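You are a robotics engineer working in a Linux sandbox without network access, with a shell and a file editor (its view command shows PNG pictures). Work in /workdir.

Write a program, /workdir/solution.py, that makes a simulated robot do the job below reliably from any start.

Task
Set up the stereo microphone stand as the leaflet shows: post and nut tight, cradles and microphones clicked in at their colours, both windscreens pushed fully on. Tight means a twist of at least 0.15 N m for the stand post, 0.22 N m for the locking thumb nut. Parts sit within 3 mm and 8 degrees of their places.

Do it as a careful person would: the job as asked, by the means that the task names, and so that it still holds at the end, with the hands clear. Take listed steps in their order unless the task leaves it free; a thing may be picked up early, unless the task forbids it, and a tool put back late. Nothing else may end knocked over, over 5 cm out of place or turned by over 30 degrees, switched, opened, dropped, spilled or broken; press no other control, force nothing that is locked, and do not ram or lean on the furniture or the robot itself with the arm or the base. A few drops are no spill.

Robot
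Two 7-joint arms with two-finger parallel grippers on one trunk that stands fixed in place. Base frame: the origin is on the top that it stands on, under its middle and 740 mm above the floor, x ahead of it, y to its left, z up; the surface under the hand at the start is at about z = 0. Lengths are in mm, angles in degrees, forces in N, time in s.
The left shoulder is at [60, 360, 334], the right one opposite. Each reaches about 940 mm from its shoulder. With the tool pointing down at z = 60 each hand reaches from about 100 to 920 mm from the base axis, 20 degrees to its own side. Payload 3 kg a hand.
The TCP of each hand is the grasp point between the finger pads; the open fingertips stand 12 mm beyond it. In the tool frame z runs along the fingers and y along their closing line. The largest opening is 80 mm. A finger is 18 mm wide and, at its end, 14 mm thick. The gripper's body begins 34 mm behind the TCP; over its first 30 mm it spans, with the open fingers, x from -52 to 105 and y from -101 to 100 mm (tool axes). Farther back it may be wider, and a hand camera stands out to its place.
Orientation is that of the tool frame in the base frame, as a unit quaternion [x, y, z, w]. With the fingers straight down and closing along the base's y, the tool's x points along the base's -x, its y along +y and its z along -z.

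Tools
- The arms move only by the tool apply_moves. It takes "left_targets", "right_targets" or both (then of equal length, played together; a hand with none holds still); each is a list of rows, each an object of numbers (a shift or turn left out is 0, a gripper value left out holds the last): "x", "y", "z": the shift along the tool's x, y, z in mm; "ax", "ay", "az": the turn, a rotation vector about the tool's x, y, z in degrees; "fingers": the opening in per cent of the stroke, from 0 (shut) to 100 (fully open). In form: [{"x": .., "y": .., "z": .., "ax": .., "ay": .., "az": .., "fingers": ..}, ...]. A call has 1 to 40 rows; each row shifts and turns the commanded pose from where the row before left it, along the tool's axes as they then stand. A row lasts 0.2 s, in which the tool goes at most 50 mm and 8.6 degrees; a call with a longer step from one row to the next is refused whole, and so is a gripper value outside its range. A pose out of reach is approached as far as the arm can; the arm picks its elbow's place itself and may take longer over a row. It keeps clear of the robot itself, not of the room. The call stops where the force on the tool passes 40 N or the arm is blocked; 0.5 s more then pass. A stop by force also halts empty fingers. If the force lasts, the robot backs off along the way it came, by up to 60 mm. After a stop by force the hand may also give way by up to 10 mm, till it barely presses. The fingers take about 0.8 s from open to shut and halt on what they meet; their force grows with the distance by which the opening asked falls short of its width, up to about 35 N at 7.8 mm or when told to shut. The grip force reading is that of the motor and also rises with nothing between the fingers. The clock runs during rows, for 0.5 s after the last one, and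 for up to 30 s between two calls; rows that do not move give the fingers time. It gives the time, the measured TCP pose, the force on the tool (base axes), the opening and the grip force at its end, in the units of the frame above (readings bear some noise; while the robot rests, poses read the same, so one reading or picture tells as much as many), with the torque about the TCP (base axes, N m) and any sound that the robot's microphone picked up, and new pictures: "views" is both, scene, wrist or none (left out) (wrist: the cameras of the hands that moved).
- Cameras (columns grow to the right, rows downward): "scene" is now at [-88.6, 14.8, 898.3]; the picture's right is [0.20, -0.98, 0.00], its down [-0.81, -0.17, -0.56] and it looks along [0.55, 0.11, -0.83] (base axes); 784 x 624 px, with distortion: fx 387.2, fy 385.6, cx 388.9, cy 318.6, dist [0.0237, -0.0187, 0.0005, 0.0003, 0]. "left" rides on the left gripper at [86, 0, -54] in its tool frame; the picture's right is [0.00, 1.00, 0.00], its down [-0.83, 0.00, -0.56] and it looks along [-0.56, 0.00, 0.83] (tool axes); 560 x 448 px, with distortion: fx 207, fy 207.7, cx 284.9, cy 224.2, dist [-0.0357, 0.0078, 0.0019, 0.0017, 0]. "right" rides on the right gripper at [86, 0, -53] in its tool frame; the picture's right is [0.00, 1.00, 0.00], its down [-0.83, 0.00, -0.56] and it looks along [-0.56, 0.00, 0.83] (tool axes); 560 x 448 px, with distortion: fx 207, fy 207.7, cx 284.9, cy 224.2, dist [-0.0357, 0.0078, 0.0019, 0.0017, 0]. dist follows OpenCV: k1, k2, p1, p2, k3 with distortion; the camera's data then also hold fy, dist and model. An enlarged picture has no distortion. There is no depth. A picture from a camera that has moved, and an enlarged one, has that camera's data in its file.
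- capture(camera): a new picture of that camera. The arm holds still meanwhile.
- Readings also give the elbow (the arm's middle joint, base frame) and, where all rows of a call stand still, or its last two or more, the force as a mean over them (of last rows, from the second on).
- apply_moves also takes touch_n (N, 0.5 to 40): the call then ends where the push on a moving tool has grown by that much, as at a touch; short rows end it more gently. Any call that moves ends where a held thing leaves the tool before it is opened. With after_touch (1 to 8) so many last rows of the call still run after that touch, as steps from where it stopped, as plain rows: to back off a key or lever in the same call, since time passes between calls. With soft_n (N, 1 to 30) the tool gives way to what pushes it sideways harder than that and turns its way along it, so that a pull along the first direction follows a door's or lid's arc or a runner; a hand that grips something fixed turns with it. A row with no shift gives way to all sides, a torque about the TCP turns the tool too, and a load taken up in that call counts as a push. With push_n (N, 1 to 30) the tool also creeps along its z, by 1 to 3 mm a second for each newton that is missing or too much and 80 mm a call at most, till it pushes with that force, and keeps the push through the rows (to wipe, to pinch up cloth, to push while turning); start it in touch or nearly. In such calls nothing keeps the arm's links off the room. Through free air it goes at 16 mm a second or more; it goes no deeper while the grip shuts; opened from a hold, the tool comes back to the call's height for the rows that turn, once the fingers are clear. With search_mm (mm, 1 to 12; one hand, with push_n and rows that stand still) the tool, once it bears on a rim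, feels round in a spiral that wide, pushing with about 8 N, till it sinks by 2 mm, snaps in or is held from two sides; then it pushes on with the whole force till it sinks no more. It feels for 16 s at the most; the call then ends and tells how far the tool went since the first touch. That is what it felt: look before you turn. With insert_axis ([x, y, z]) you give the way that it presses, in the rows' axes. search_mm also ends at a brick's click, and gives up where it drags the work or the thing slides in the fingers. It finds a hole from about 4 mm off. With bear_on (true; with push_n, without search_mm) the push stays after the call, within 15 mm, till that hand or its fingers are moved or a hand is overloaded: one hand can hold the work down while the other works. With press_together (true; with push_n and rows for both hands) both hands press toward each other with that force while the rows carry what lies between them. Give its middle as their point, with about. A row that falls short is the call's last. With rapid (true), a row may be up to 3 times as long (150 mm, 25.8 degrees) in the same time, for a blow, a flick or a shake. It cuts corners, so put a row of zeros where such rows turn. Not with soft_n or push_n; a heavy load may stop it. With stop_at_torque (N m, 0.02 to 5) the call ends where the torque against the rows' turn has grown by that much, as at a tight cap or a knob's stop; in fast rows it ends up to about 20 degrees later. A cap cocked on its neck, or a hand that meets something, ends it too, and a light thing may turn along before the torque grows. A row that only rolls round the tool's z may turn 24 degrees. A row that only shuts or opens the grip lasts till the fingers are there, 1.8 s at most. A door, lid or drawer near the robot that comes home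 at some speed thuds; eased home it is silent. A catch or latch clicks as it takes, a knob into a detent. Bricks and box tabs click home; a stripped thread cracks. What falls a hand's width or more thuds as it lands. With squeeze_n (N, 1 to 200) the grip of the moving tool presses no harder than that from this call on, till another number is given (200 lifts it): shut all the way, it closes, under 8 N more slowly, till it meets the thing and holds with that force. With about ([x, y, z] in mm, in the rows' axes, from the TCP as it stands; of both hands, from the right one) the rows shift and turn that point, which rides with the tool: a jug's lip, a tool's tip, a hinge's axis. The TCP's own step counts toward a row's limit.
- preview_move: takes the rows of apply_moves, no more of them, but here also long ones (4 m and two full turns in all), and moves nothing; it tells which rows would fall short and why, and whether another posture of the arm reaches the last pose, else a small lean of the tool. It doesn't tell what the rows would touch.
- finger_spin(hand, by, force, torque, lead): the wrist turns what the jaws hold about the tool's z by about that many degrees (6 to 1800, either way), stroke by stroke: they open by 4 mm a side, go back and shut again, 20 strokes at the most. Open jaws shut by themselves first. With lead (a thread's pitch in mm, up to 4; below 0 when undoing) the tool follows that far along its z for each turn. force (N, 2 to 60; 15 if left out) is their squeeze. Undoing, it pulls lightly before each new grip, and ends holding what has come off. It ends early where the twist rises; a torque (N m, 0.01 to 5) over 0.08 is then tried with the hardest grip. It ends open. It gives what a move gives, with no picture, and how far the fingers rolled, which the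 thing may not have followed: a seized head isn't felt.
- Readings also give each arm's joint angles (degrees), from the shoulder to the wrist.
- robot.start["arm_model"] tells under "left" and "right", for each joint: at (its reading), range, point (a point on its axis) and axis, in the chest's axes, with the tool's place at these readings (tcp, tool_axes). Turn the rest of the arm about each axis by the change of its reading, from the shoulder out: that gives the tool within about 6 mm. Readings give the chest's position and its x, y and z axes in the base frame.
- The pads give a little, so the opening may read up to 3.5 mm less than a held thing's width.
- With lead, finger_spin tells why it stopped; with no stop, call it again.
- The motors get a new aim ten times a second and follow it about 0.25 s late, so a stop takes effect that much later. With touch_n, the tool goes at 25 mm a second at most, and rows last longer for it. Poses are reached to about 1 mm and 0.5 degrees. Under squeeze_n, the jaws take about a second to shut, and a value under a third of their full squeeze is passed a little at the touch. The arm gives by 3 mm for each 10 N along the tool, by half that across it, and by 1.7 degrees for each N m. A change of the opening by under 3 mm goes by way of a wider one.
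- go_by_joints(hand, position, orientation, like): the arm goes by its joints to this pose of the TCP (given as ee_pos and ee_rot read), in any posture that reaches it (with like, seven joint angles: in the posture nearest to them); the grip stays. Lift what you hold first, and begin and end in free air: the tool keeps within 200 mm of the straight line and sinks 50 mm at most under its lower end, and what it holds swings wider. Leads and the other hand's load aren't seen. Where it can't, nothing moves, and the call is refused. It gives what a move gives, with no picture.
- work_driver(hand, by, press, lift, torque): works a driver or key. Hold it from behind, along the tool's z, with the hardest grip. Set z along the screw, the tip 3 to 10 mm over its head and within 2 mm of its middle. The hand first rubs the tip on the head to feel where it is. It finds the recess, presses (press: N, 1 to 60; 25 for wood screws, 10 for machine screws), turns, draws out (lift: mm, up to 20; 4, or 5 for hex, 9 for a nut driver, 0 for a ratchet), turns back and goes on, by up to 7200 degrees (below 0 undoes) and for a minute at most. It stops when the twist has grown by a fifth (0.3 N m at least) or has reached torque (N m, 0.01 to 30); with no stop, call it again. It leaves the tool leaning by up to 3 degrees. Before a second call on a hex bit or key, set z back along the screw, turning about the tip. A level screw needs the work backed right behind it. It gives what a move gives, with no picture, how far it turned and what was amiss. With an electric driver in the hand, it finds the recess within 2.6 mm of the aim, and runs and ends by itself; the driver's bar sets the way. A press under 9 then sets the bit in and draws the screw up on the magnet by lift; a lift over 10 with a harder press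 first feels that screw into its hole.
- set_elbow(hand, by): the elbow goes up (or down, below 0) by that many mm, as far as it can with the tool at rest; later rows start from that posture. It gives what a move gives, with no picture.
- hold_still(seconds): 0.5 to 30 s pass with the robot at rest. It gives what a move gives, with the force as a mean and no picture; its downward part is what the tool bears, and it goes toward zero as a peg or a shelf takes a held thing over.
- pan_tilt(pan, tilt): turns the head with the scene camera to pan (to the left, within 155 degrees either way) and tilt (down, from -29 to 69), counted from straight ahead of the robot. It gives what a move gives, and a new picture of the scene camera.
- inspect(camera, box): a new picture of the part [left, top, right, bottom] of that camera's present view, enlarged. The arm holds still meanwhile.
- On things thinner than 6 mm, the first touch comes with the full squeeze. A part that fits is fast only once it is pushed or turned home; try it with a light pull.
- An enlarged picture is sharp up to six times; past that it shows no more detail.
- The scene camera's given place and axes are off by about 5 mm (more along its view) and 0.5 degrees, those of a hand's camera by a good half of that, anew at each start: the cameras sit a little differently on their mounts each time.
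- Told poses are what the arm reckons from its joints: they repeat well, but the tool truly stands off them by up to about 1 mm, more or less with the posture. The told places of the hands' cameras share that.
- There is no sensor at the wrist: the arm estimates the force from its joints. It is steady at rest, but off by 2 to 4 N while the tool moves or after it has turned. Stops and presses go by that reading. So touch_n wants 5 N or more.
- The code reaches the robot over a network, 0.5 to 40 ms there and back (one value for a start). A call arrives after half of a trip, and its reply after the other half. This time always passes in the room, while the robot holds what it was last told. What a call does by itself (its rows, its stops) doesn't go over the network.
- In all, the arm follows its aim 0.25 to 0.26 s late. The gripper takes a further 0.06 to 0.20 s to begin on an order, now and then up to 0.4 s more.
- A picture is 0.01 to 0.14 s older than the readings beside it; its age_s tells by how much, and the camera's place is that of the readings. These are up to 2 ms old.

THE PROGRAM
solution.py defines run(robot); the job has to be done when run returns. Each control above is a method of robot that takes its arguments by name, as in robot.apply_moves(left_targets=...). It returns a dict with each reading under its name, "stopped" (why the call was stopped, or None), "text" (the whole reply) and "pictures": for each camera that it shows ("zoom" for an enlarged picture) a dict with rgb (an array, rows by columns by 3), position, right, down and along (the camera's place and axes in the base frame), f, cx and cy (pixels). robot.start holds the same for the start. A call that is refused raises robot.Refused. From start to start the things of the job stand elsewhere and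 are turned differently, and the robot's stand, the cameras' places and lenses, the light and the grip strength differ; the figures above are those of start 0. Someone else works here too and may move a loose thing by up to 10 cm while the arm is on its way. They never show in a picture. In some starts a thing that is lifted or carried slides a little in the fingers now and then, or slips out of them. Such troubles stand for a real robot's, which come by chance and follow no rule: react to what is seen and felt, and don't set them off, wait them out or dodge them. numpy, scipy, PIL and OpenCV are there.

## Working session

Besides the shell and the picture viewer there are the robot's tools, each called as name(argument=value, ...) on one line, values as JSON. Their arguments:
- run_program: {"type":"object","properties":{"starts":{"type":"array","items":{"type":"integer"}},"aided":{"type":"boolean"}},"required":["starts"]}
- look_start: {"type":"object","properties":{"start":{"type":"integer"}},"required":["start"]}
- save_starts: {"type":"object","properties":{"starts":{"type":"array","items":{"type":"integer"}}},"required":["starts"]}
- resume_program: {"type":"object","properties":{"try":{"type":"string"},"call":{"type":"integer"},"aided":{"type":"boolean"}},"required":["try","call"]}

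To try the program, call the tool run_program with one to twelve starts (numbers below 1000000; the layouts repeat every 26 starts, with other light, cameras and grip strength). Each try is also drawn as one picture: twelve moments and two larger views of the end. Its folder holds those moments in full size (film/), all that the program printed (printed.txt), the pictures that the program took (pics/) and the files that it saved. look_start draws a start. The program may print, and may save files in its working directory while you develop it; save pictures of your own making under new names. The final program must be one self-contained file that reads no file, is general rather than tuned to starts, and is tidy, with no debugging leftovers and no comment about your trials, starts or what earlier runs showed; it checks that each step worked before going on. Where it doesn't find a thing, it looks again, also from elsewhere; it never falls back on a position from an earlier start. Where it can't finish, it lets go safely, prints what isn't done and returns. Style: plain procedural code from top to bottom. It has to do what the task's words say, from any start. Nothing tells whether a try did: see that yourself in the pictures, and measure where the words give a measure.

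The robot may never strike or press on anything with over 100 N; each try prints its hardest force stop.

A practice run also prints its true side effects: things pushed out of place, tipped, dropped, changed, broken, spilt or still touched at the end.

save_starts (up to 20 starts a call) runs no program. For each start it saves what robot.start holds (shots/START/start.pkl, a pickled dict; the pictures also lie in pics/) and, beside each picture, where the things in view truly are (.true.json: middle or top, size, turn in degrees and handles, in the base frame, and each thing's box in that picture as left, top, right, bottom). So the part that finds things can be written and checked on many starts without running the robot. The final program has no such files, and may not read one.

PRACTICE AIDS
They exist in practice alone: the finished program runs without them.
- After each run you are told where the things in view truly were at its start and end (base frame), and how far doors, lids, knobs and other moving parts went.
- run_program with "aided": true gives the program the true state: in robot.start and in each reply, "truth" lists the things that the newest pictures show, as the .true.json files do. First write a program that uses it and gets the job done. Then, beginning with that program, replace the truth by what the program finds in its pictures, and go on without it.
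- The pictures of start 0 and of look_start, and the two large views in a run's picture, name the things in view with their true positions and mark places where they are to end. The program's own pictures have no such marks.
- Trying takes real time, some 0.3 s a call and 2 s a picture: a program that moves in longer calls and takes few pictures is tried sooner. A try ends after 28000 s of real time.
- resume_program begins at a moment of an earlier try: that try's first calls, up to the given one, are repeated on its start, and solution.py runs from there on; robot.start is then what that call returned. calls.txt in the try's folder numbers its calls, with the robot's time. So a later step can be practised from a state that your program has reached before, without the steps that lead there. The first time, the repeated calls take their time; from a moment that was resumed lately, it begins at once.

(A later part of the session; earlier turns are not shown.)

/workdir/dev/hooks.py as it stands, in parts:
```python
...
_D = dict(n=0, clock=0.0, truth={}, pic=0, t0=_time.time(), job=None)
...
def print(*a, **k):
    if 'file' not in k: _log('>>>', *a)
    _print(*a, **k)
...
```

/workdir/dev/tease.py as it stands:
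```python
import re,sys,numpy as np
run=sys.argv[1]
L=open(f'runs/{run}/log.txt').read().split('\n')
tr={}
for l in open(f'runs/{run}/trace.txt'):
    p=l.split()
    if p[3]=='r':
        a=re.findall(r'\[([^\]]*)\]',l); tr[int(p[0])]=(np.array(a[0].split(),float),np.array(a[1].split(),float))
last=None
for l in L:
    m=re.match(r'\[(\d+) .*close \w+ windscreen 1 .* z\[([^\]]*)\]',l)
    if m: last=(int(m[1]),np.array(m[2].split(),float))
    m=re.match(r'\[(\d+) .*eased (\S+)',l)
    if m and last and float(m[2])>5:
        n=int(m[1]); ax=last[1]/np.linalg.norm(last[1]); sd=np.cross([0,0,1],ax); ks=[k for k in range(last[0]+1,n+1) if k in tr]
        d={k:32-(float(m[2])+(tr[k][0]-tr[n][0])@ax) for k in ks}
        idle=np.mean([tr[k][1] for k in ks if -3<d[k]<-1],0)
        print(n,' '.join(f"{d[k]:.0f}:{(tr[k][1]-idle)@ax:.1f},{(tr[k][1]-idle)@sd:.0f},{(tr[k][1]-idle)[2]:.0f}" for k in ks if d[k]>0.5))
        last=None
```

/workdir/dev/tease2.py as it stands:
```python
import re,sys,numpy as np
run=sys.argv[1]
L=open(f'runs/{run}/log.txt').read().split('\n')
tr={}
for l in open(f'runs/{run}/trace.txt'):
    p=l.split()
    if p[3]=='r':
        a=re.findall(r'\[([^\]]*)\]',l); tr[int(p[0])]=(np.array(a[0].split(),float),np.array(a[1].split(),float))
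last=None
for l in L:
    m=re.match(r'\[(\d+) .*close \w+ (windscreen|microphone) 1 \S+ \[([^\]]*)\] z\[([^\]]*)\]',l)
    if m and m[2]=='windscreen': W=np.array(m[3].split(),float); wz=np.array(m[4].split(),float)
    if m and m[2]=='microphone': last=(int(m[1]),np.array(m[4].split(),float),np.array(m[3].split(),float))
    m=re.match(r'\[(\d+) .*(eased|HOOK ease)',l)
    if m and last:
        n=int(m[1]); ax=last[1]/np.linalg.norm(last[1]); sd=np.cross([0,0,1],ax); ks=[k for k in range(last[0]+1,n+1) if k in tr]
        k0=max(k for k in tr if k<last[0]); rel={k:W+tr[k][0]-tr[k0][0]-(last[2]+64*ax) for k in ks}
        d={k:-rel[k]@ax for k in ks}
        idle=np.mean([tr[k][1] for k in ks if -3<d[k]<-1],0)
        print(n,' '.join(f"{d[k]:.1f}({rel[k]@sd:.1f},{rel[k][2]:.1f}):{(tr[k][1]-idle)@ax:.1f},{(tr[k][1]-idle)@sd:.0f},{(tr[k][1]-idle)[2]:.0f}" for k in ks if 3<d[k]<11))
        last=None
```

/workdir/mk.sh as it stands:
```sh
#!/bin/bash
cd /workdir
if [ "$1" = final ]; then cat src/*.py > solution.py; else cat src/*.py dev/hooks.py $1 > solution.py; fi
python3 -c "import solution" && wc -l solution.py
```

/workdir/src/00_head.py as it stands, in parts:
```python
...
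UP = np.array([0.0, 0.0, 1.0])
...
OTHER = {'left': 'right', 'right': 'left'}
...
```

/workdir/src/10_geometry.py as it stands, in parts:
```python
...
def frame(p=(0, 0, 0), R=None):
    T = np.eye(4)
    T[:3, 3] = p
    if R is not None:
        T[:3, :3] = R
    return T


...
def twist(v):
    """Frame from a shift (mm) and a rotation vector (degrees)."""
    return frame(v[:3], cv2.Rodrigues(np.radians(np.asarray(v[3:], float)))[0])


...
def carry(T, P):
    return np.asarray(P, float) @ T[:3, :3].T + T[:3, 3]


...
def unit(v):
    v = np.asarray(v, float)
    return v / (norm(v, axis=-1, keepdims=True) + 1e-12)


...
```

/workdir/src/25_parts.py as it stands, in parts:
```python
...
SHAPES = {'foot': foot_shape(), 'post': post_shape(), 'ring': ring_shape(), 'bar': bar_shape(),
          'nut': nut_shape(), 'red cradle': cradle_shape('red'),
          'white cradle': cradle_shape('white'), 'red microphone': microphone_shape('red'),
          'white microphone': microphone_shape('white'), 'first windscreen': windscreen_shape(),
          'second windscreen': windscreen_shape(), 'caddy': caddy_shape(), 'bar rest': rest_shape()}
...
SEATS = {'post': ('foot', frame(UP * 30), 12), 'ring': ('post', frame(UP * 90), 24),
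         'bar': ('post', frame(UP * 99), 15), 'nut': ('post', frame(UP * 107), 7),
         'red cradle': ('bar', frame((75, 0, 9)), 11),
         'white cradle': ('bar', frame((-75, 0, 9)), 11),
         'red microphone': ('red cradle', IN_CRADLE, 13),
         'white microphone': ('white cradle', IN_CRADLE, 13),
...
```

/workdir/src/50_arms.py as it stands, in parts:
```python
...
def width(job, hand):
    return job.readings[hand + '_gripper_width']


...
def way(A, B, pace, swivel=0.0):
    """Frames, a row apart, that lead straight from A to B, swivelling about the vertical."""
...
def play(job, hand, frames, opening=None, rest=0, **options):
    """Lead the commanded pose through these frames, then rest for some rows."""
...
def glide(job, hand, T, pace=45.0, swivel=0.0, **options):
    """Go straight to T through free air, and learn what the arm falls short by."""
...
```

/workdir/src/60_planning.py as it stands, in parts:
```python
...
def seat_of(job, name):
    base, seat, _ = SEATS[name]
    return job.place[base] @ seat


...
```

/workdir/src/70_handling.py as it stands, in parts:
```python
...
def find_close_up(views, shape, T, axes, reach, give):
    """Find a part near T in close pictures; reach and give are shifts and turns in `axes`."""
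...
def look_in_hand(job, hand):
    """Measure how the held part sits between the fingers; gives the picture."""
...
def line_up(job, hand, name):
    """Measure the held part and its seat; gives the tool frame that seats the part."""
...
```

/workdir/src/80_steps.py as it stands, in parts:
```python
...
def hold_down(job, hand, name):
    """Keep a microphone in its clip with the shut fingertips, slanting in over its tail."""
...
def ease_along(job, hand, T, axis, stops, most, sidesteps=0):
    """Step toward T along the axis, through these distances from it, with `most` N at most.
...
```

```bash
cd /workdir && sed -i 's/if 3<d\[k\]<11/if -1<d[k]<11/' dev/tease2.py && python3 dev/tease2.py 034_start119 | cut -d' ' -f1-11; grep -E "^(78[0-9]|77[0-9]|76[4-9]) " runs/034_start119/trace.txt | cut -c1-170
```

```text
500 -0.4(-0.0,0.4):0.4,1,-0 -0.4(-0.0,0.4):0.4,1,-0 0.9(0.2,0.3):0.4,1,0 1.7(-0.4,0.4):0.6,1,0 2.1(0.5,0.6):0.5,0,0 2.9(-0.2,0.6):0.8,1,0 3.6(0.4,0.4):0.8,0,0 4.2(-0.1,0.1):1.4,1,-0 4.8(0.2,0.0):1.9,-0,-1 5.4(0.4,-0.2):3.5,-0,-1
531 -0.6(0.4,1.1):0.6,-0,-1 0.2(-0.1,1.2):0.7,-0,-1 1.4(0.1,1.2):1.2,-0,-0 1.4(0.1,1.2):1.2,-0,-0 2.1(0.2,1.1):1.1,0,0 2.3(0.2,1.1):1.1,0,0 3.3(0.1,0.7):1.7,-0,-1 3.4(0.2,0.7):1.7,-0,-1 4.5(0.2,0.1):3.2,-0,-1 4.5(0.2,0.2):3.0,-0,-1
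556 0.1(0.0,-0.5):-0.0,-0,0 0.1(0.0,-0.5):-0.0,-0,-0 1.6(0.5,-0.5):0.3,-0,0 2.4(-0.3,-0.5):-0.1,0,1 2.9(-0.1,-0.4):0.3,-1,1 3.6(-0.0,-0.6):-0.2,-1,0 3.6(-0.1,-0.5):-0.2,-0,0 4.7(0.1,-0.6):2.6,-1,0 5.3(0.1,-0.8):4.1,-1,1 5.5(0.1,-0.9):3.6,-1,0
583 -0.4(0.0,0.2):0.9,-0,-0 0.4(-0.4,0.0):1.6,0,0 0.9(0.4,0.2):1.2,-0,1 1.7(-0.3,0.2):1.3,0,1 2.3(0.2,0.0):2.4,-2,1 2.3(0.3,0.0):2.0,-1,0 3.1(-0.4,-0.1):1.9,1,1 3.0(-0.5,-0.1):1.8,1,1 3.3(-1.0,0.2):3.7,1,-1 3.5(-0.2,-0.2):3.2,-1,-0
605 -0.3(0.1,0.8):0.3,-0,0 -0.3(0.1,0.8):0.3,-0,-0 1.2(0.3,0.4):1.2,-1,-0 1.2(0.3,0.4):1.2,-1,-0 1.4(-0.1,0.1):2.7,0,-0 2.6(-0.1,-0.4):2.8,-1,-1 2.6(-0.1,-0.3):2.7,-1,-1 2.6(-0.1,-0.3):2.5,-1,-1 2.6(-0.1,-0.3):2.6,-1,-2 3.1(-0.6,-0.7):3.0,-0,-1
632 -0.1(0.5,-0.3):-0.2,-0,-0 0.9(0.2,-0.2):-0.1,-0,-0 0.9(0.2,-0.2):-0.3,-0,0 2.1(0.1,-0.4):0.5,-0,-0 2.1(0.1,-0.4):0.2,-1,-0 3.1(0.1,-0.4):1.7,-0,-0 4.2(0.4,-1.0):3.0,-0,0 4.4(0.5,-1.0):2.6,-0,-0 5.0(0.5,-1.0):4.6,-0,0 5.4(0.5,-0.8):4.5,-0,-1
660 -0.3(0.6,0.2):0.0,-0,0 0.0(0.5,0.3):0.2,0,0 0.4(0.1,0.2):0.3,0,0 1.8(0.3,-0.0):0.1,-0,0 1.7(0.3,-0.0):-0.0,-0,0 3.0(0.2,0.1):0.7,-1,0 3.1(0.3,0.1):0.3,-1,0 3.9(0.2,-0.1):2.6,-1,0 4.0(0.2,-0.1):2.5,-1,-0 4.1(0.3,-0.2):2.3,-1,-0
687 -0.8(-0.7,0.6):0.1,0,-0 -0.2(0.1,0.5):-0.1,0,-0 0.6(-0.5,0.7):0.1,-0,-0 1.3(0.3,0.7):-0.3,-1,-0 2.0(-0.3,0.7):-0.6,-0,-0 2.6(-0.2,0.3):-0.6,-1,-1 3.7(-0.2,0.1):1.7,-0,-1 3.8(-0.1,0.1):1.4,-0,-1 4.4(0.0,-0.4):3.1,-0,-1 4.9(0.0,-0.3):4.2,-0,-2
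710 -0.4(-0.3,-0.5):0.3,-0,-0 -0.4(-0.3,-0.5):0.4,0,-0 0.9(-0.1,-0.2):0.0,-0,-0 1.0(0.0,-0.3):0.0,-0,-0 2.3(0.2,-0.2):0.3,-1,-0 2.3(0.2,-0.2):0.2,-1,-0 3.3(0.2,-0.6):2.0,-1,-1 3.5(0.3,-0.7):1.6,-1,-1 3.8(0.0,-0.8):2.5,0,-1 4.3(0.1,-0.8):4.1,-1,-0
787 -0.9(0.1,0.4):-0.5,1,0 -0.9(0.1,0.4):-0.6,1,0 0.5(0.2,0.5):-0.3,1,-0 1.0(0.1,0.6):-0.2,1,0 2.0(0.1,0.7):-0.6,1,0 2.0(0.1,0.7):-0.6,1,0 3.5(0.2,0.5):-0.4,0,0 3.9(-0.3,0.4):0.1,0,0 4.5(0.3,0.1):0.1,-1,-0 4.8(0.2,0.2):1.6,0,-0
808 -0.6(0.3,0.9):0.5,-0,0 -0.1(0.0,1.0):0.9,-0,0 0.9(-0.1,1.0):0.4,0,-0 0.9(-0.1,1.0):0.5,0,-0 2.1(0.4,0.8):1.4,0,-0 2.7(-0.2,0.7):2.1,1,-0 2.7(-0.2,0.7):2.1,1,-0 3.7(-0.1,0.1):3.6,0,-1 4.1(0.1,0.2):4.7,0,-1 4.2(-0.0,0.2):4.8,-0,-1
830 -0.4(-0.6,-0.5):0.6,0,-0 0.3(0.4,-0.4):0.0,-0,-0 0.8(-0.3,-0.6):0.2,-0,-0 1.6(0.9,-0.5):-0.3,0,-1 2.4(-0.1,-0.5):-0.5,0,-1 2.4(-0.1,-0.5):-0.5,0,-1 3.5(0.0,-0.8):1.3,0,-2 3.5(0.0,-0.8):0.9,0,-2 4.2(0.1,-1.3):3.4,-1,-1 4.3(0.2,-1.2):3.0,-0,-2
854 -0.9(0.4,-0.0):0.1,0,1 -0.9(0.4,-0.0):0.2,0,1 0.5(0.6,-0.0):0.7,0,1 0.5(0.6,-0.0):0.8,0,1 1.9(0.5,-0.0):1.2,0,0 2.5(0.2,-0.3):1.9,1,-0 2.5(0.2,-0.3):1.8,1,-0 3.2(0.4,-0.2):3.6,0,-2 3.2(0.4,-0.2):3.5,0,-2 3.9(0.6,-0.6):4.2,-0,-1
881 -0.5(-0.3,0.8):-0.0,-0,-0 -0.0(0.4,0.7):-0.0,-0,-1 0.9(-0.1,0.6):0.4,-0,-0 1.7(-0.1,0.2):3.1,-0,-2 1.7(-0.2,0.3):3.0,-0,-2 1.6(-0.2,0.2):1.6,-1,-1 2.0(-0.6,-0.1):2.9,0,-1 2.0(-0.5,-0.1):2.8,0,-1 2.1(-0.6,-0.1):2.7,0,-1 2.8(-0.2,-0.5):4.1,-0,-1
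899 -0.9(0.5,-0.3):0.3,0,0 -0.9(0.5,-0.3):0.5,0,0 0.6(0.8,-0.2):0.7,0,0 0.6(0.8,-0.2):0.8,0,0 2.1(0.9,-0.1):1.1,0,0 2.5(0.2,-0.1):1.2,0,-0 2.5(0.2,-0.1):1.2,0,0 3.8(0.6,-0.6):2.9,-0,-0 3.8(0.7,-0.6):2.8,-1,-0 4.4(0.5,-0.7):5.6,-1,1
932 0.1(0.4,0.5):0.3,0,0 1.1(-0.4,0.4):0.5,1,0 1.4(0.8,0.4):0.7,1,0 2.5(0.0,0.3):0.7,0,0 2.5(0.0,0.3):0.7,0,0 3.6(0.2,0.0):2.0,0,-1 4.1(-0.0,-0.1):2.9,1,-0 4.4(0.4,-0.4):2.0,-0,-0 4.4(0.2,-0.4):2.2,-1,-0 4.9(0.3,-0.3):4.3,-1,-1
966 -1.0(0.3,0.7):0.6,-0,0 -1.0(0.3,0.7):0.5,-0,0 -0.3(-0.2,0.7):0.4,-0,0 0.4(0.5,0.7):0.4,-1,0 1.2(-0.1,0.7):0.8,-1,0 2.6(0.0,0.4):0.9,-1,0 2.6(0.0,0.4):0.8,-1,0 3.1(-0.3,0.5):1.3,-1,-0 4.0(0.3,0.5):1.6,-1,-2 4.4(0.5,0.4):1.0,-1,-2
992 0.2(0.4,-0.1):-0.3,0,1 0.2(0.4,-0.1):-0.3,0,1 1.1(0.1,-0.3):0.2,0,1 1.4(0.7,-0.4):0.3,0,1 2.3(0.3,-0.2):0.4,0,0 3.9(0.6,-0.3):1.0,-0,1 3.9(0.6,-0.3):0.9,-0,0 4.4(0.5,-0.3):3.3,-1,1 4.6(0.5,-0.3):3.0,-1,0 5.4(0.5,-0.3):5.1,-1,1
1078 -1.0(0.3,0.0):0.0,0,-0 -0.3(0.1,0.1):-0.3,0,-0 0.3(0.6,0.1):-0.2,-0,0 0.9(0.1,0.2):-0.1,0,0 1.8(0.9,0.2):0.1,0,0 2.3(0.1,0.1):0.5,1,0 2.9(0.1,0.1):0.2,1,0 4.2(0.3,0.2):0.1,-0,-0 4.2(0.3,0.2):0.2,0,-0 4.8(0.1,0.3):0.7,2,-0
1173 -0.0(0.6,0.2):-0.1,0,-0 -0.0(0.6,0.2):-0.3,0,-0 1.7(0.9,0.1):-0.0,0,-1 1.6(1.0,0.1):0.0,0,-1 2.6(1.2,0.2):0.1,0,-0 3.1(1.0,0.4):-0.4,-0,-0 4.0(0.9,0.3):-0.6,0,-1 4.8(0.2,0.5):-0.6,1,-1 5.3(1.1,0.6):-0.5,-0,-0 6.4(0.6,0.6):-0.2,0,-0
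1200 -0.3(0.5,-0.3):-0.0,-0,0 0.5(-0.2,-0.1):-0.1,0,0 0.5(-0.2,-0.1):0.0,0,0 2.1(0.5,-0.0):-0.6,0,-1 2.1(0.5,-0.0):-0.6,0,-1 3.2(-0.1,-0.2):-0.0,1,-1 3.3(0.6,-0.2):-0.2,-0,-1 4.1(-0.0,-0.0):-0.3,1,-1 5.6(0.2,-0.5):1.0,0,-1 5.6(0.2,-0.5):0.9,0,-1
1223 -0.6(0.6,-0.6):0.2,0,1 0.3(0.1,-0.5):0.5,0,1 0.3(0.1,-0.5):0.4,0,1 1.7(0.4,-0.8):-0.2,0,1 1.7(0.4,-0.8):-0.1,0,0 3.1(0.5,-0.5):0.3,0,0 3.8(0.1,-0.4):0.2,1,1 3.8(0.1,-0.4):0.3,0,1 4.6(0.2,-0.6):0.8,0,-0 4.6(0.2,-0.6):1.0,0,0
1253 -0.8(0.0,-0.2):0.4,-0,0 -0.8(0.0,-0.2):0.5,-0,0 0.4(0.0,-0.1):0.7,-0,0 0.4(0.0,-0.1):0.7,-0,0 2.0(0.3,-0.1):0.7,-0,0 2.7(-0.2,0.1):0.5,-0,0 2.7(-0.2,0.1):0.5,-0,0 4.1(0.2,-0.2):0.4,-0,0 4.1(0.2,-0.1):0.4,-0,0 5.6(0.4,0.0):0.1,-1,0
1279 -0.6(0.5,1.3):0.0,0,-0 -0.6(0.5,1.3):0.0,0,0 0.4(-0.2,1.3):0.3,-0,0 1.9(-0.1,1.1):0.4,0,-0 1.9(-0.1,1.1):0.1,0,-0 2.5(0.4,0.8):1.2,-0,-0 3.2(0.1,0.7):0.8,2,-0 4.8(0.2,0.4):1.3,0,0 4.7(0.4,0.4):1.3,0,0 5.0(-0.1,0.5):2.9,2,-1
1311 -0.5(0.6,-0.8):-0.1,-0,-0 0.1(0.6,-0.6):0.5,-1,0 0.9(-0.2,-0.5):0.6,-0,0 1.4(0.5,-0.8):0.8,-0,1 2.3(-0.1,-0.8):1.0,-0,1 2.9(0.7,-0.5):1.2,-1,1 3.1(0.3,-0.5):2.9,-0,1 3.6(0.1,-0.5):0.9,-1,1 4.5(-0.5,-0.3):0.9,-1,1 4.9(0.5,-0.3):1.1,-2,1
1338 -0.6(-0.4,0.1):0.3,0,0 0.1(0.6,0.3):0.5,-0,-0 1.0(0.2,0.4):0.3,0,0 1.5(0.8,0.1):0.5,-0,0 2.3(0.2,0.2):-0.2,0,0 3.2(0.3,0.4):0.0,-0,0 3.2(0.3,0.4):0.0,-0,0 4.6(0.5,0.4):0.1,-1,0 5.3(-0.0,-0.0):0.2,-0,-0 5.3(-0.0,-0.0):0.2,-0,0
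1375 -0.2(0.1,0.8):-0.7,0,-0 -0.2(0.1,0.8):-0.8,0,-0 0.9(0.4,1.0):-0.1,-0,0 0.9(0.4,1.0):-0.3,-0,0 2.4(0.7,0.8):0.6,-1,-0 3.0(0.2,0.5):0.7,1,-1 3.0(0.2,0.5):0.3,1,-1 4.5(0.5,0.3):1.0,-0,-1 4.5(0.5,0.3):1.1,-1,-0 5.0(0.7,0.3):3.1,-1,-1
1401 -0.8(0.0,-0.5):-0.5,0,0 -0.9(-0.1,-0.5):-0.5,0,0 0.5(0.2,-0.5):-0.0,0,0 1.2(0.3,-0.4):-0.4,0,-0 2.0(0.1,-0.3):-0.7,0,-1 2.0(0.1,-0.3):-0.8,0,-0 3.3(0.4,-0.3):-0.5,0,-1 4.0(0.2,-0.4):-0.3,1,-1 4.4(0.4,-0.6):-0.0,0,-1 4.8(0.2,-0.8):1.9,1,-1
1487 0.2(0.2,0.7):-0.5,0,-0 0.9(-0.4,0.6):-0.2,1,-1 0.9(-0.4,0.6):-0.3,0,-0 2.2(-0.3,0.7):-0.3,0,-1 2.2(-0.3,0.7):-0.4,0,-1 3.8(-0.3,0.7):-0.4,0,-1 3.8(-0.3,0.6):-0.4,0,-0 5.3(0.2,0.4):0.0,-1,-0 5.3(0.2,0.3):-0.1,-1,-0 6.8(0.2,0.5):0.5,-0,-0
764 1367.3 apply_ l [375.2 147.6 203.9] yaw -125.3 lean 50.1 F [-5.  -1.2  6.3] w 0.0 22.5 j [  -4.   -4.   19.  148.   52.   70. -145.] e [116. 337. 655.]
765 1368.6 apply_ l [375.3 147.7 203.8] yaw -125.3 lean 50.1 F [-5.  -1.2 10. ] w 0.0 22.6 j [  -4.   -4.   19.  148.   52.   70. -145.] e [116. 337. 655.]
767 1369.9 apply_ r [318.   66.7 185.4] yaw -125.2 lean 1.2 F [-1.5  1.6  2.6] w 34.5 29.0 j [  36.    5.   23.  138.   -4.   37. -173.] e [ 123. -275.  643.]
768 1371.2 apply_ r [318.9  66.8 185.4] yaw -125.3 lean 1.1 F [-1.7  1.9  2.6] w 34.5 29.5 j [  36.    5.   23.  138.   -4.   37. -173.] e [ 124. -274.  643.]
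769 1372.6 apply_ r [319.   67.8 185.4] yaw -125.3 lean 0.9 F [-1.3  2.1  2.5] w 34.5 29.2 j [  36.    5.   23.  137.   -3.   37. -174.] e [ 125. -274.  642.]
770 1373.9 apply_ r [319.1  67.8 185.4] yaw -125.3 lean 0.9 F [-1.2  2.2  2.4] w 34.5 29.4 j [  36.    5.   23.  137.   -3.   37. -174.] e [ 125. -274.  642.]
771 1375.2 apply_ r [319.7  68.6 185.5] yaw -125.3 lean 0.9 F [-0.6  2.1  2.5] w 34.5 28.6 j [  36.    5.   23.  137.   -3.   37. -174.] e [ 125. -273.  642.]
772 1376.5 apply_ r [319.7  68.6 185.5] yaw -125.3 lean 0.9 F [-0.6  2.2  2.6] w 34.5 28.8 j [  36.    5.   23.  137.   -3.   37. -174.] e [ 125. -273.  642.]
773 1377.8 apply_ r [320.6  69.6 185.6] yaw -125.3 lean 0.9 F [-0.8  2.   2.4] w 34.5 29.0 j [  36.    5.   23.  137.   -3.   38. -174.] e [ 126. -273.  642.]
774 1379.1 apply_ r [320.8  70.1 185.7] yaw -125.3 lean 0.9 F [-0.7  1.8  2.6] w 34.5 29.0 j [  36.    5.   23.  137.   -3.   38. -174.] e [ 127. -272.  642.]
775 1380.5 apply_ r [321.4  70.9 185.8] yaw -125.3 lean 0.9 F [-0.6  2.2  2.7] w 34.5 29.4 j [  36.    6.   23.  137.   -3.   38. -174.] e [ 127. -272.  641.]
776 1381.8 apply_ r [321.4  70.9 185.8] yaw -125.3 lean 0.9 F [-0.5  2.2  2.6] w 34.5 29.2 j [  36.    6.   23.  137.   -3.   38. -174.] e [ 127. -272.  641.]
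777 1383.1 apply_ r [322.4  72.1 185.6] yaw -125.3 lean 0.9 F [-1.1  2.3  2.7] w 34.5 28.6 j [  36.    6.   23.  136.   -3.   38. -174.] e [ 128. -271.  641.]
778 1384.4 apply_ r [322.2  72.7 185.5] yaw -125.3 lean 0.9 F [-1.2  1.8  2.5] w 34.5 29.1 j [  36.    6.   23.  136.   -4.   38. -173.] e [ 129. -271.  641.]
779 1385.7 apply_ r [323.   72.8 185.2] yaw -125.2 lean 0.8 F [-2.   2.4  2. ] w 34.5 29.0 j [  36.    6.   22.  136.   -4.   38. -174.] e [ 129. -271.  640.]
780 1387.0 apply_ r [323.1  73.2 185.3] yaw -125.3 lean 0.9 F [-2.   0.5  2.3] w 34.5 29.1 j [  36.    6.   22.  136.   -4.   38. -173.] e [ 130. -270.  640.]
781 1388.3 apply_ r [323.6  73.6 185.4] yaw -125.3 lean 0.7 F [-2.6  0.1  1.1] w 34.5 28.8 j [  36.    6.   22.  136.   -4.   38. -173.] e [ 130. -270.  640.]
782 1389.7 apply_ r [323.6  73.6 185.4] yaw -125.3 lean 0.7 F [-2.6  0.2  1. ] w 34.5 29.3 j [  36.    6.   22.  136.   -4.   38. -173.] e [ 130. -270.  640.]
783 1391.0 apply_ r [323.5  73.6 185.2] yaw -125.3 lean 0.8 F [-1.6  1.2  2.2] w 34.5 29.0 j [  36.    6.   22.  136.   -4.   38. -173.] e [ 130. -270.  640.]
784 1392.3 apply_ r [323.7  74.1 185. ] yaw -125.3 lean 0.8 F [-3.9 -0.6  2.7] w 34.5 29.7 j [  36.    6.   22.  136.   -4.   38. -173.] e [ 130. -270.  640.]
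785 1393.6 apply_ r [323.8  74.4 184.9] yaw -125.3 lean 1.0 F [-4.2 -1.2  2.9] w 34.5 29.4 j [  36.    6.   22.  136.   -4.   38. -173.] e [ 131. -270.  640.]
786 1394.9 apply_ r [324.   74.6 185.1] yaw -125.3 lean 0.8 F [-3.9 -1.4  0.8] w 34.5 30.4 j [  36.    6.   22.  136.   -4.   38. -173.] e [ 131. -270.  640.]
787 1396.3 apply_ r [323.7  74.9 184.8] yaw -125.3 lean 1.0 F [-4.7 -1.7  2.4] w 34.5 29.1 j [  36.    6.   23.  136.   -4.   38. -173.] e [ 131. -269.  640.]
788 1398.2 apply_ r [317.1  64.5 185.7] yaw -125.3 lean 0.8 F [-0.3  3.9  2.7] w 34.5 28.9 j [  36.    4.   23.  138.   -3.   37. -174.] e [ 122. -276.  643.]
```

```bash
cd /workdir && cat > dev/exp_twist.py <<'E'

class _Done(BaseException): pass
def slip_over(job, hand, name):
    microphone, _, slide = SEATS[name]
    T = line_up(job, hand, name)
    spin, axis = inv(seat_of(job, name)) @ T @ inv(job.held[hand][1]), job.place[microphone][:3, 2]
    glide(job, hand, frame((slide + 12) * axis + 50 * UP) @ T, pace=25)
    glide(job, hand, frame((slide + 12) * axis) @ T, pace=20)
    job.retreat[hand] = [job.aim[hand]]
    hold_down(job, OTHER[hand], microphone)
    stops = slide - np.arange(1.5, 12, 1.5)
    view, known = look_in_hand(job, hand), job.place[microphone]
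    seen, met = find_close_up([view], SHAPES[microphone], known, known, (2, 2, 3, 0, 0, 0), (1.5, 1.5, 2, 0, 0, 0))
    job.place[microphone] = seen
    sd = unit(np.cross(UP, axis))
    A = frame(carry(seen, 64 * UP), np.c_[sd, np.cross(axis, sd), axis])
    for v in [(0, 0, 0), (0, 0, 11), (0, 0, 7.5), (0, 0, 3.75), (0, 0, -3.75), (0, 0, -7.5), (0, 0, -11),
              (1.5, 0, 0), (-1.5, 0, 0), (0, 1.5, 0), (0, -1.5, 0)]:
        T0 = seat_of(job, name) @ spin @ job.held[hand][1]
        T = frame(-(slide - 6) * axis) @ A @ twist(np.r_[0, 0, 0, v]) @ inv(A) @ frame((slide - 6) * axis) @ T0
        r = ease_along(job, hand, T, axis, stops, 4)
        print('VARIANT', v, round(slide - r, 1), width(job, hand))
        play(job, hand, way(job.aim[hand], frame((slide + 2) * axis) @ T, 2))
        if _time.time() - _D['t0'] > 2400: break
    raise _Done()
_run2 = run
def run(robot):
    try: _run2(robot)
    except _Done: pass
E
./mk.sh dev/exp_twist.py
```

```text
2114 solution.py
```

resume_program(try="033_start119", call=442, aided=true)

```text
start 119: the program ran to its end; ended at 1166 s after 183 calls; force stops 0; side effects: sp screen1 is still touched; sp mic red is still touched; picture: runs/035_start119/film.png
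truly, at the start (base frame, mm): microphone stand foot middle [434.0, 100.0, 30.0], turned 4.0 degrees; damping ring middle [640.0, 17.0, 14.0], turned -169.0 degrees; stereo bar middle [398.0, 300.0, 31.0], turned 90.0 degrees; foam windscreen middle [414.0, -217.0, 32.0], turned 90.0 degrees; foam windscreen middle [414.0, -157.0, 32.0], turned 90.0 degrees; stand post middle [393.0, -90.0, 71.0], turned 90.0 degrees; locking thumb nut middle [536.0, 289.0, 17.0], turned -77.0 degrees; microphone cradle middle [474.0, 412.0, 28.0], turned 131.0 degrees; white banded microphone middle [529.0, -118.0, 24.0], turned -96.0 degrees; microphone cradle middle [488.0, 275.0, 28.0], turned 90.0 degrees; red banded microphone middle [521.0, -265.0, 19.0], turned -84.0 degrees; microphone caddy middle [483.0, -150.0, 19.0], turned 90.0 degrees; bar rest middle [398.0, 300.0, 15.0], turned 90.0 degrees; microphone project board middle [503.0, 70.0, 5.0], turned 90.0 degrees; green patch plug middle [371.0, -371.0, 7.0], turned 71.0 degrees; microphone stand leaflet middle [214.0, 86.0, 133.0], turned 87.0 degrees
truly, at the end (base frame, mm): microphone stand foot middle [433.0, 100.0, 30.0], turned 4.0 degrees; damping ring middle [433.0, 100.0, 134.0], turned -174.0 degrees; stereo bar middle [433.0, 99.0, 148.0], turned -36.0 degrees; foam windscreen middle [439.0, -16.0, 179.0], turned -39.0 degrees; foam windscreen middle [414.0, -157.0, 32.0], turned 90.0 degrees; stand post middle [433.0, 100.0, 96.0], turned 101.0 degrees; locking thumb nut middle [433.0, 100.0, 154.0], turned -130.0 degrees; microphone cradle middle [373.0, 143.0, 166.0], turned -37.0 degrees; white banded microphone middle [372.0, 142.0, 180.0], turned -37.0 degrees; microphone cradle middle [493.0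, 55.0, 166.0], turned -37.0 degrees; red banded microphone middle [492.0, 53.0, 180.0], turned -37.0 degrees; microphone project board middle [503.0, 70.0, 5.0], turned 90.0 degrees; microphone caddy middle [483.0, -150.0, 19.0], turned 90.0 degrees; microphone stand leaflet middle [214.0, 86.0, 133.0], turned 87.0 degrees; bar rest middle [398.0, 300.0, 15.0], turned 90.0 degrees; green patch plug middle [371.0, -371.0, 7.0], turned 71.0 degrees
VARIANT (0, 0, 0) 7.0 35.0
VARIANT (0, 0, 11) 6.4 35.0
VARIANT (0, 0, 7.5) 6.2 35.0
VARIANT (0, 0, 3.75) 3.2 35.0
VARIANT (0, 0, -3.75) 7.1 35.0
VARIANT (0, 0, -7.5) 6.0 35.0
VARIANT (0, 0, -11) 5.2 35.0
VARIANT (1.5, 0, 0) 5.4 35.0
VARIANT (-1.5, 0, 0) 8.7 35.0
VARIANT (0, 1.5, 0) 7.4 35.0
VARIANT (0, -1.5, 0) 7.2 35.0
```

```bash
cd /workdir; ls runs/035_start119/film; python3 -c "
import cv2; print(cv2.imread('runs/035_start119/film.png').shape)"; python3 dev/tease.py 035_start119 | cut -c1-200; grep eased runs/035_start119/log.txt; tail -22 runs/035_start119/trace.txt | cut -c1-150
```

```text
00_929s.png
01_929s.png
02_979s.png
03_979s.png
04_1031s.png
05_1031s.png
06_1086s.png
07_1086s.png
08_1144s.png
09_1144s.png
10_1166s.png
11_1166s.png
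(1000, 1280, 3)
494 1:0.3,-0,-0 1:0.3,-0,0 2:0.2,0,0 3:0.1,-0,0 5:0.3,1,1 6:2.7,1,0 7:5.3,2,0
[494 1002s]   eased 25.0 [ 0.31 -0.24 -0.28] [-3.4, -2.3, 0.4]
[507 1018s]   eased 25.6 [ 0.34 -0.26 -0.4 ] [-3.2, -1.0, 1.5]
[521 1035s]   eased 25.8 [ 0.23 -0.17 -0.28] [-4.3, -2.0, 1.6]
[529 1046s]   eased 28.8 [ 0.25 -0.19 -0.63] [-3.3, 1.6, 0.1]
[542 1062s]   eased 24.9 [ 0.43 -0.33 -0.4 ] [-3.1, -1.6, 0.0]
[552 1076s]   eased 26.0 [ 0.15 -0.11 -0.6 ] [-3.3, -1.2, 1.5]
[564 1090s]   eased 26.8 [ 0.42 -0.32 -0.09] [-2.5, 1.8, 0.7]
[578 1107s]   eased 26.6 [ 0.24 -0.18 -0.67] [-2.6, 0.0, 2.6]
[594 1127s]   eased 23.3 [ 0.28 -0.21 -0.48] [-2.8, -2.2, 2.1]
[609 1146s]   eased 24.6 [ 0.18 -0.13 -0.38] [-2.5, -1.1, 0.7]
[624 1164s]   eased 24.8 [ 0.11 -0.08 -0.58] [-1.3, -1.9, -0.5]
604 1138.7 apply_ r [441.7 -16.1 183.6] yaw -125.5 lean 0.8 F [-0.4  3.6  1.3] w 35.0 29.1 j [  29.    7.   13.  134.   -1.   38. -192.] e [ 155. -286
605 1140.0 apply_ r [442.4 -14.6 183.9] yaw -125.5 lean 0.8 F [-0.1  3.3  0.7] w 35.0 29.2 j [  29.    7.   13.  134.   -1.   39. -192.] e [ 156. -286
606 1141.6 apply_ r [443.5 -13.5 184.1] yaw -125.5 lean 0.8 F [0.1 3.3 0.8] w 35.0 28.8 j [  29.    8.   13.  134.   -1.   39. -192.] e [ 157. -285.  
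607 1142.9 apply_ r [444.3 -12.6 184.2] yaw -125.5 lean 0.8 F [-0.5  3.7  0.4] w 35.0 29.3 j [  29.    8.   13.  133.   -1.   39. -192.] e [ 158. -285
608 1144.2 apply_ r [444.9 -11.8 184. ] yaw -125.5 lean 0.8 F [-1.9  1.3  0.4] w 35.0 28.7 j [  29.    8.   13.  133.   -2.   39. -192.] e [ 158. -284
609 1145.7 apply_ r [445.4 -11.  183.9] yaw -125.5 lean 0.9 F [-2.5 -1.1  0.7] w 35.0 28.7 j [  29.    8.   13.  133.   -2.   39. -192.] e [ 159. -284
610 1147.4 apply_ r [439.8 -18.8 184.2] yaw -125.5 lean 0.8 F [ 0.6  4.3 -0.5] w 35.0 29.1 j [  29.    7.   13.  135.   -1.   38. -192.] e [ 153. -288
611 1148.3 apply_ r [439.7 -17.1 184. ] yaw -128.3 lean 0.8 F [ 0.   2.9 -0.3] w 35.0 29.3 j [  29.    7.   13.  135.   -1.   38. -189.] e [ 153. -287
612 1149.3 apply_ r [439.7 -17.1 184. ] yaw -128.8 lean 0.8 F [-0.1  2.9 -0.5] w 35.0 29.1 j [  29.    7.   13.  135.   -1.   38. -188.] e [ 153. -287
613 1150.2 apply_ r [438.7 -17.  184.3] yaw -128.8 lean 0.8 F [ 0.4  3.1 -0.5] w 35.0 29.3 j [  29.    6.   13.  135.   -2.   38. -188.] e [ 152. -288
614 1151.1 apply_ r [439.8 -17.1 184.2] yaw -128.8 lean 0.8 F [-0.6  3.1 -0.5] w 35.0 28.9 j [  29.    6.   13.  135.   -2.   38. -188.] e [ 152. -288
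615 1152.0 apply_ r [439.8 -17.1 184.1] yaw -128.9 lean 0.8 F [-0.2  2.9 -0.2] w 35.0 29.4 j [  29.    7.   13.  135.   -1.   38. -188.] e [ 153. -287
616 1153.3 apply_ r [439.6 -16.1 184.2] yaw -128.8 lean 0.8 F [ 0.4  2.6 -0.2] w 35.0 29.0 j [  29.    7.   13.  135.   -1.   38. -188.] e [ 153. -287
617 1154.7 apply_ r [439.6 -16.1 184.2] yaw -128.8 lean 0.8 F [ 0.4  2.5 -0.3] w 35.0 28.8 j [  29.    7.   13.  135.   -1.   38. -188.] e [ 153. -287
618 1156.0 apply_ r [440.4 -15.2 184. ] yaw -128.8 lean 0.8 F [0.1 2.8 0. ] w 35.0 29.0 j [  29.    7.   13.  134.   -1.   38. -188.] e [ 154. -286.  
619 1157.3 apply_ r [440.4 -15.2 184. ] yaw -128.8 lean 0.8 F [ 0.   2.9 -0.1] w 35.0 28.9 j [  29.    7.   13.  134.   -1.   38. -188.] e [ 154. -286
620 1158.6 apply_ r [441.5 -13.7 184.2] yaw -128.8 lean 0.8 F [-0.9  2.1 -0.2] w 35.0 29.3 j [  29.    7.   13.  134.   -1.   38. -188.] e [ 155. -286
621 1160.1 apply_ r [442.2 -12.7 184.2] yaw -128.8 lean 0.8 F [ 0.6  3.3 -0.5] w 35.0 29.1 j [  29.    7.   13.  134.   -1.   39. -188.] e [ 156. -285
622 1161.4 apply_ r [443.1 -11.9 184.2] yaw -128.8 lean 0.8 F [-0.7  2.4 -0.8] w 35.0 28.9 j [  29.    8.   13.  134.   -2.   39. -188.] e [ 157. -285
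623 1162.7 apply_ r [443.8 -11.3 183.9] yaw -128.8 lean 0.8 F [-1.4  0.5 -0.8] w 35.0 28.7 j [  29.    8.   13.  133.   -2.   39. -188.] e [ 158. -284
624 1164.2 apply_ r [444.4 -10.5 183.7] yaw -128.8 lean 0.9 F [-1.3 -1.9 -0.5] w 35.0 29.1 j [  29.    8.   13.  133.   -2.   39. -188.] e [ 158. -284
625 1166.0 apply_ r [438.5 -17.4 184.2] yaw -128.9 lean 0.8 F [ 1.9  4.1 -0.2] w 35.0 28.8 j [  29.    6.   13.  135.   -1.   38. -188.] e [ 152. -288
```

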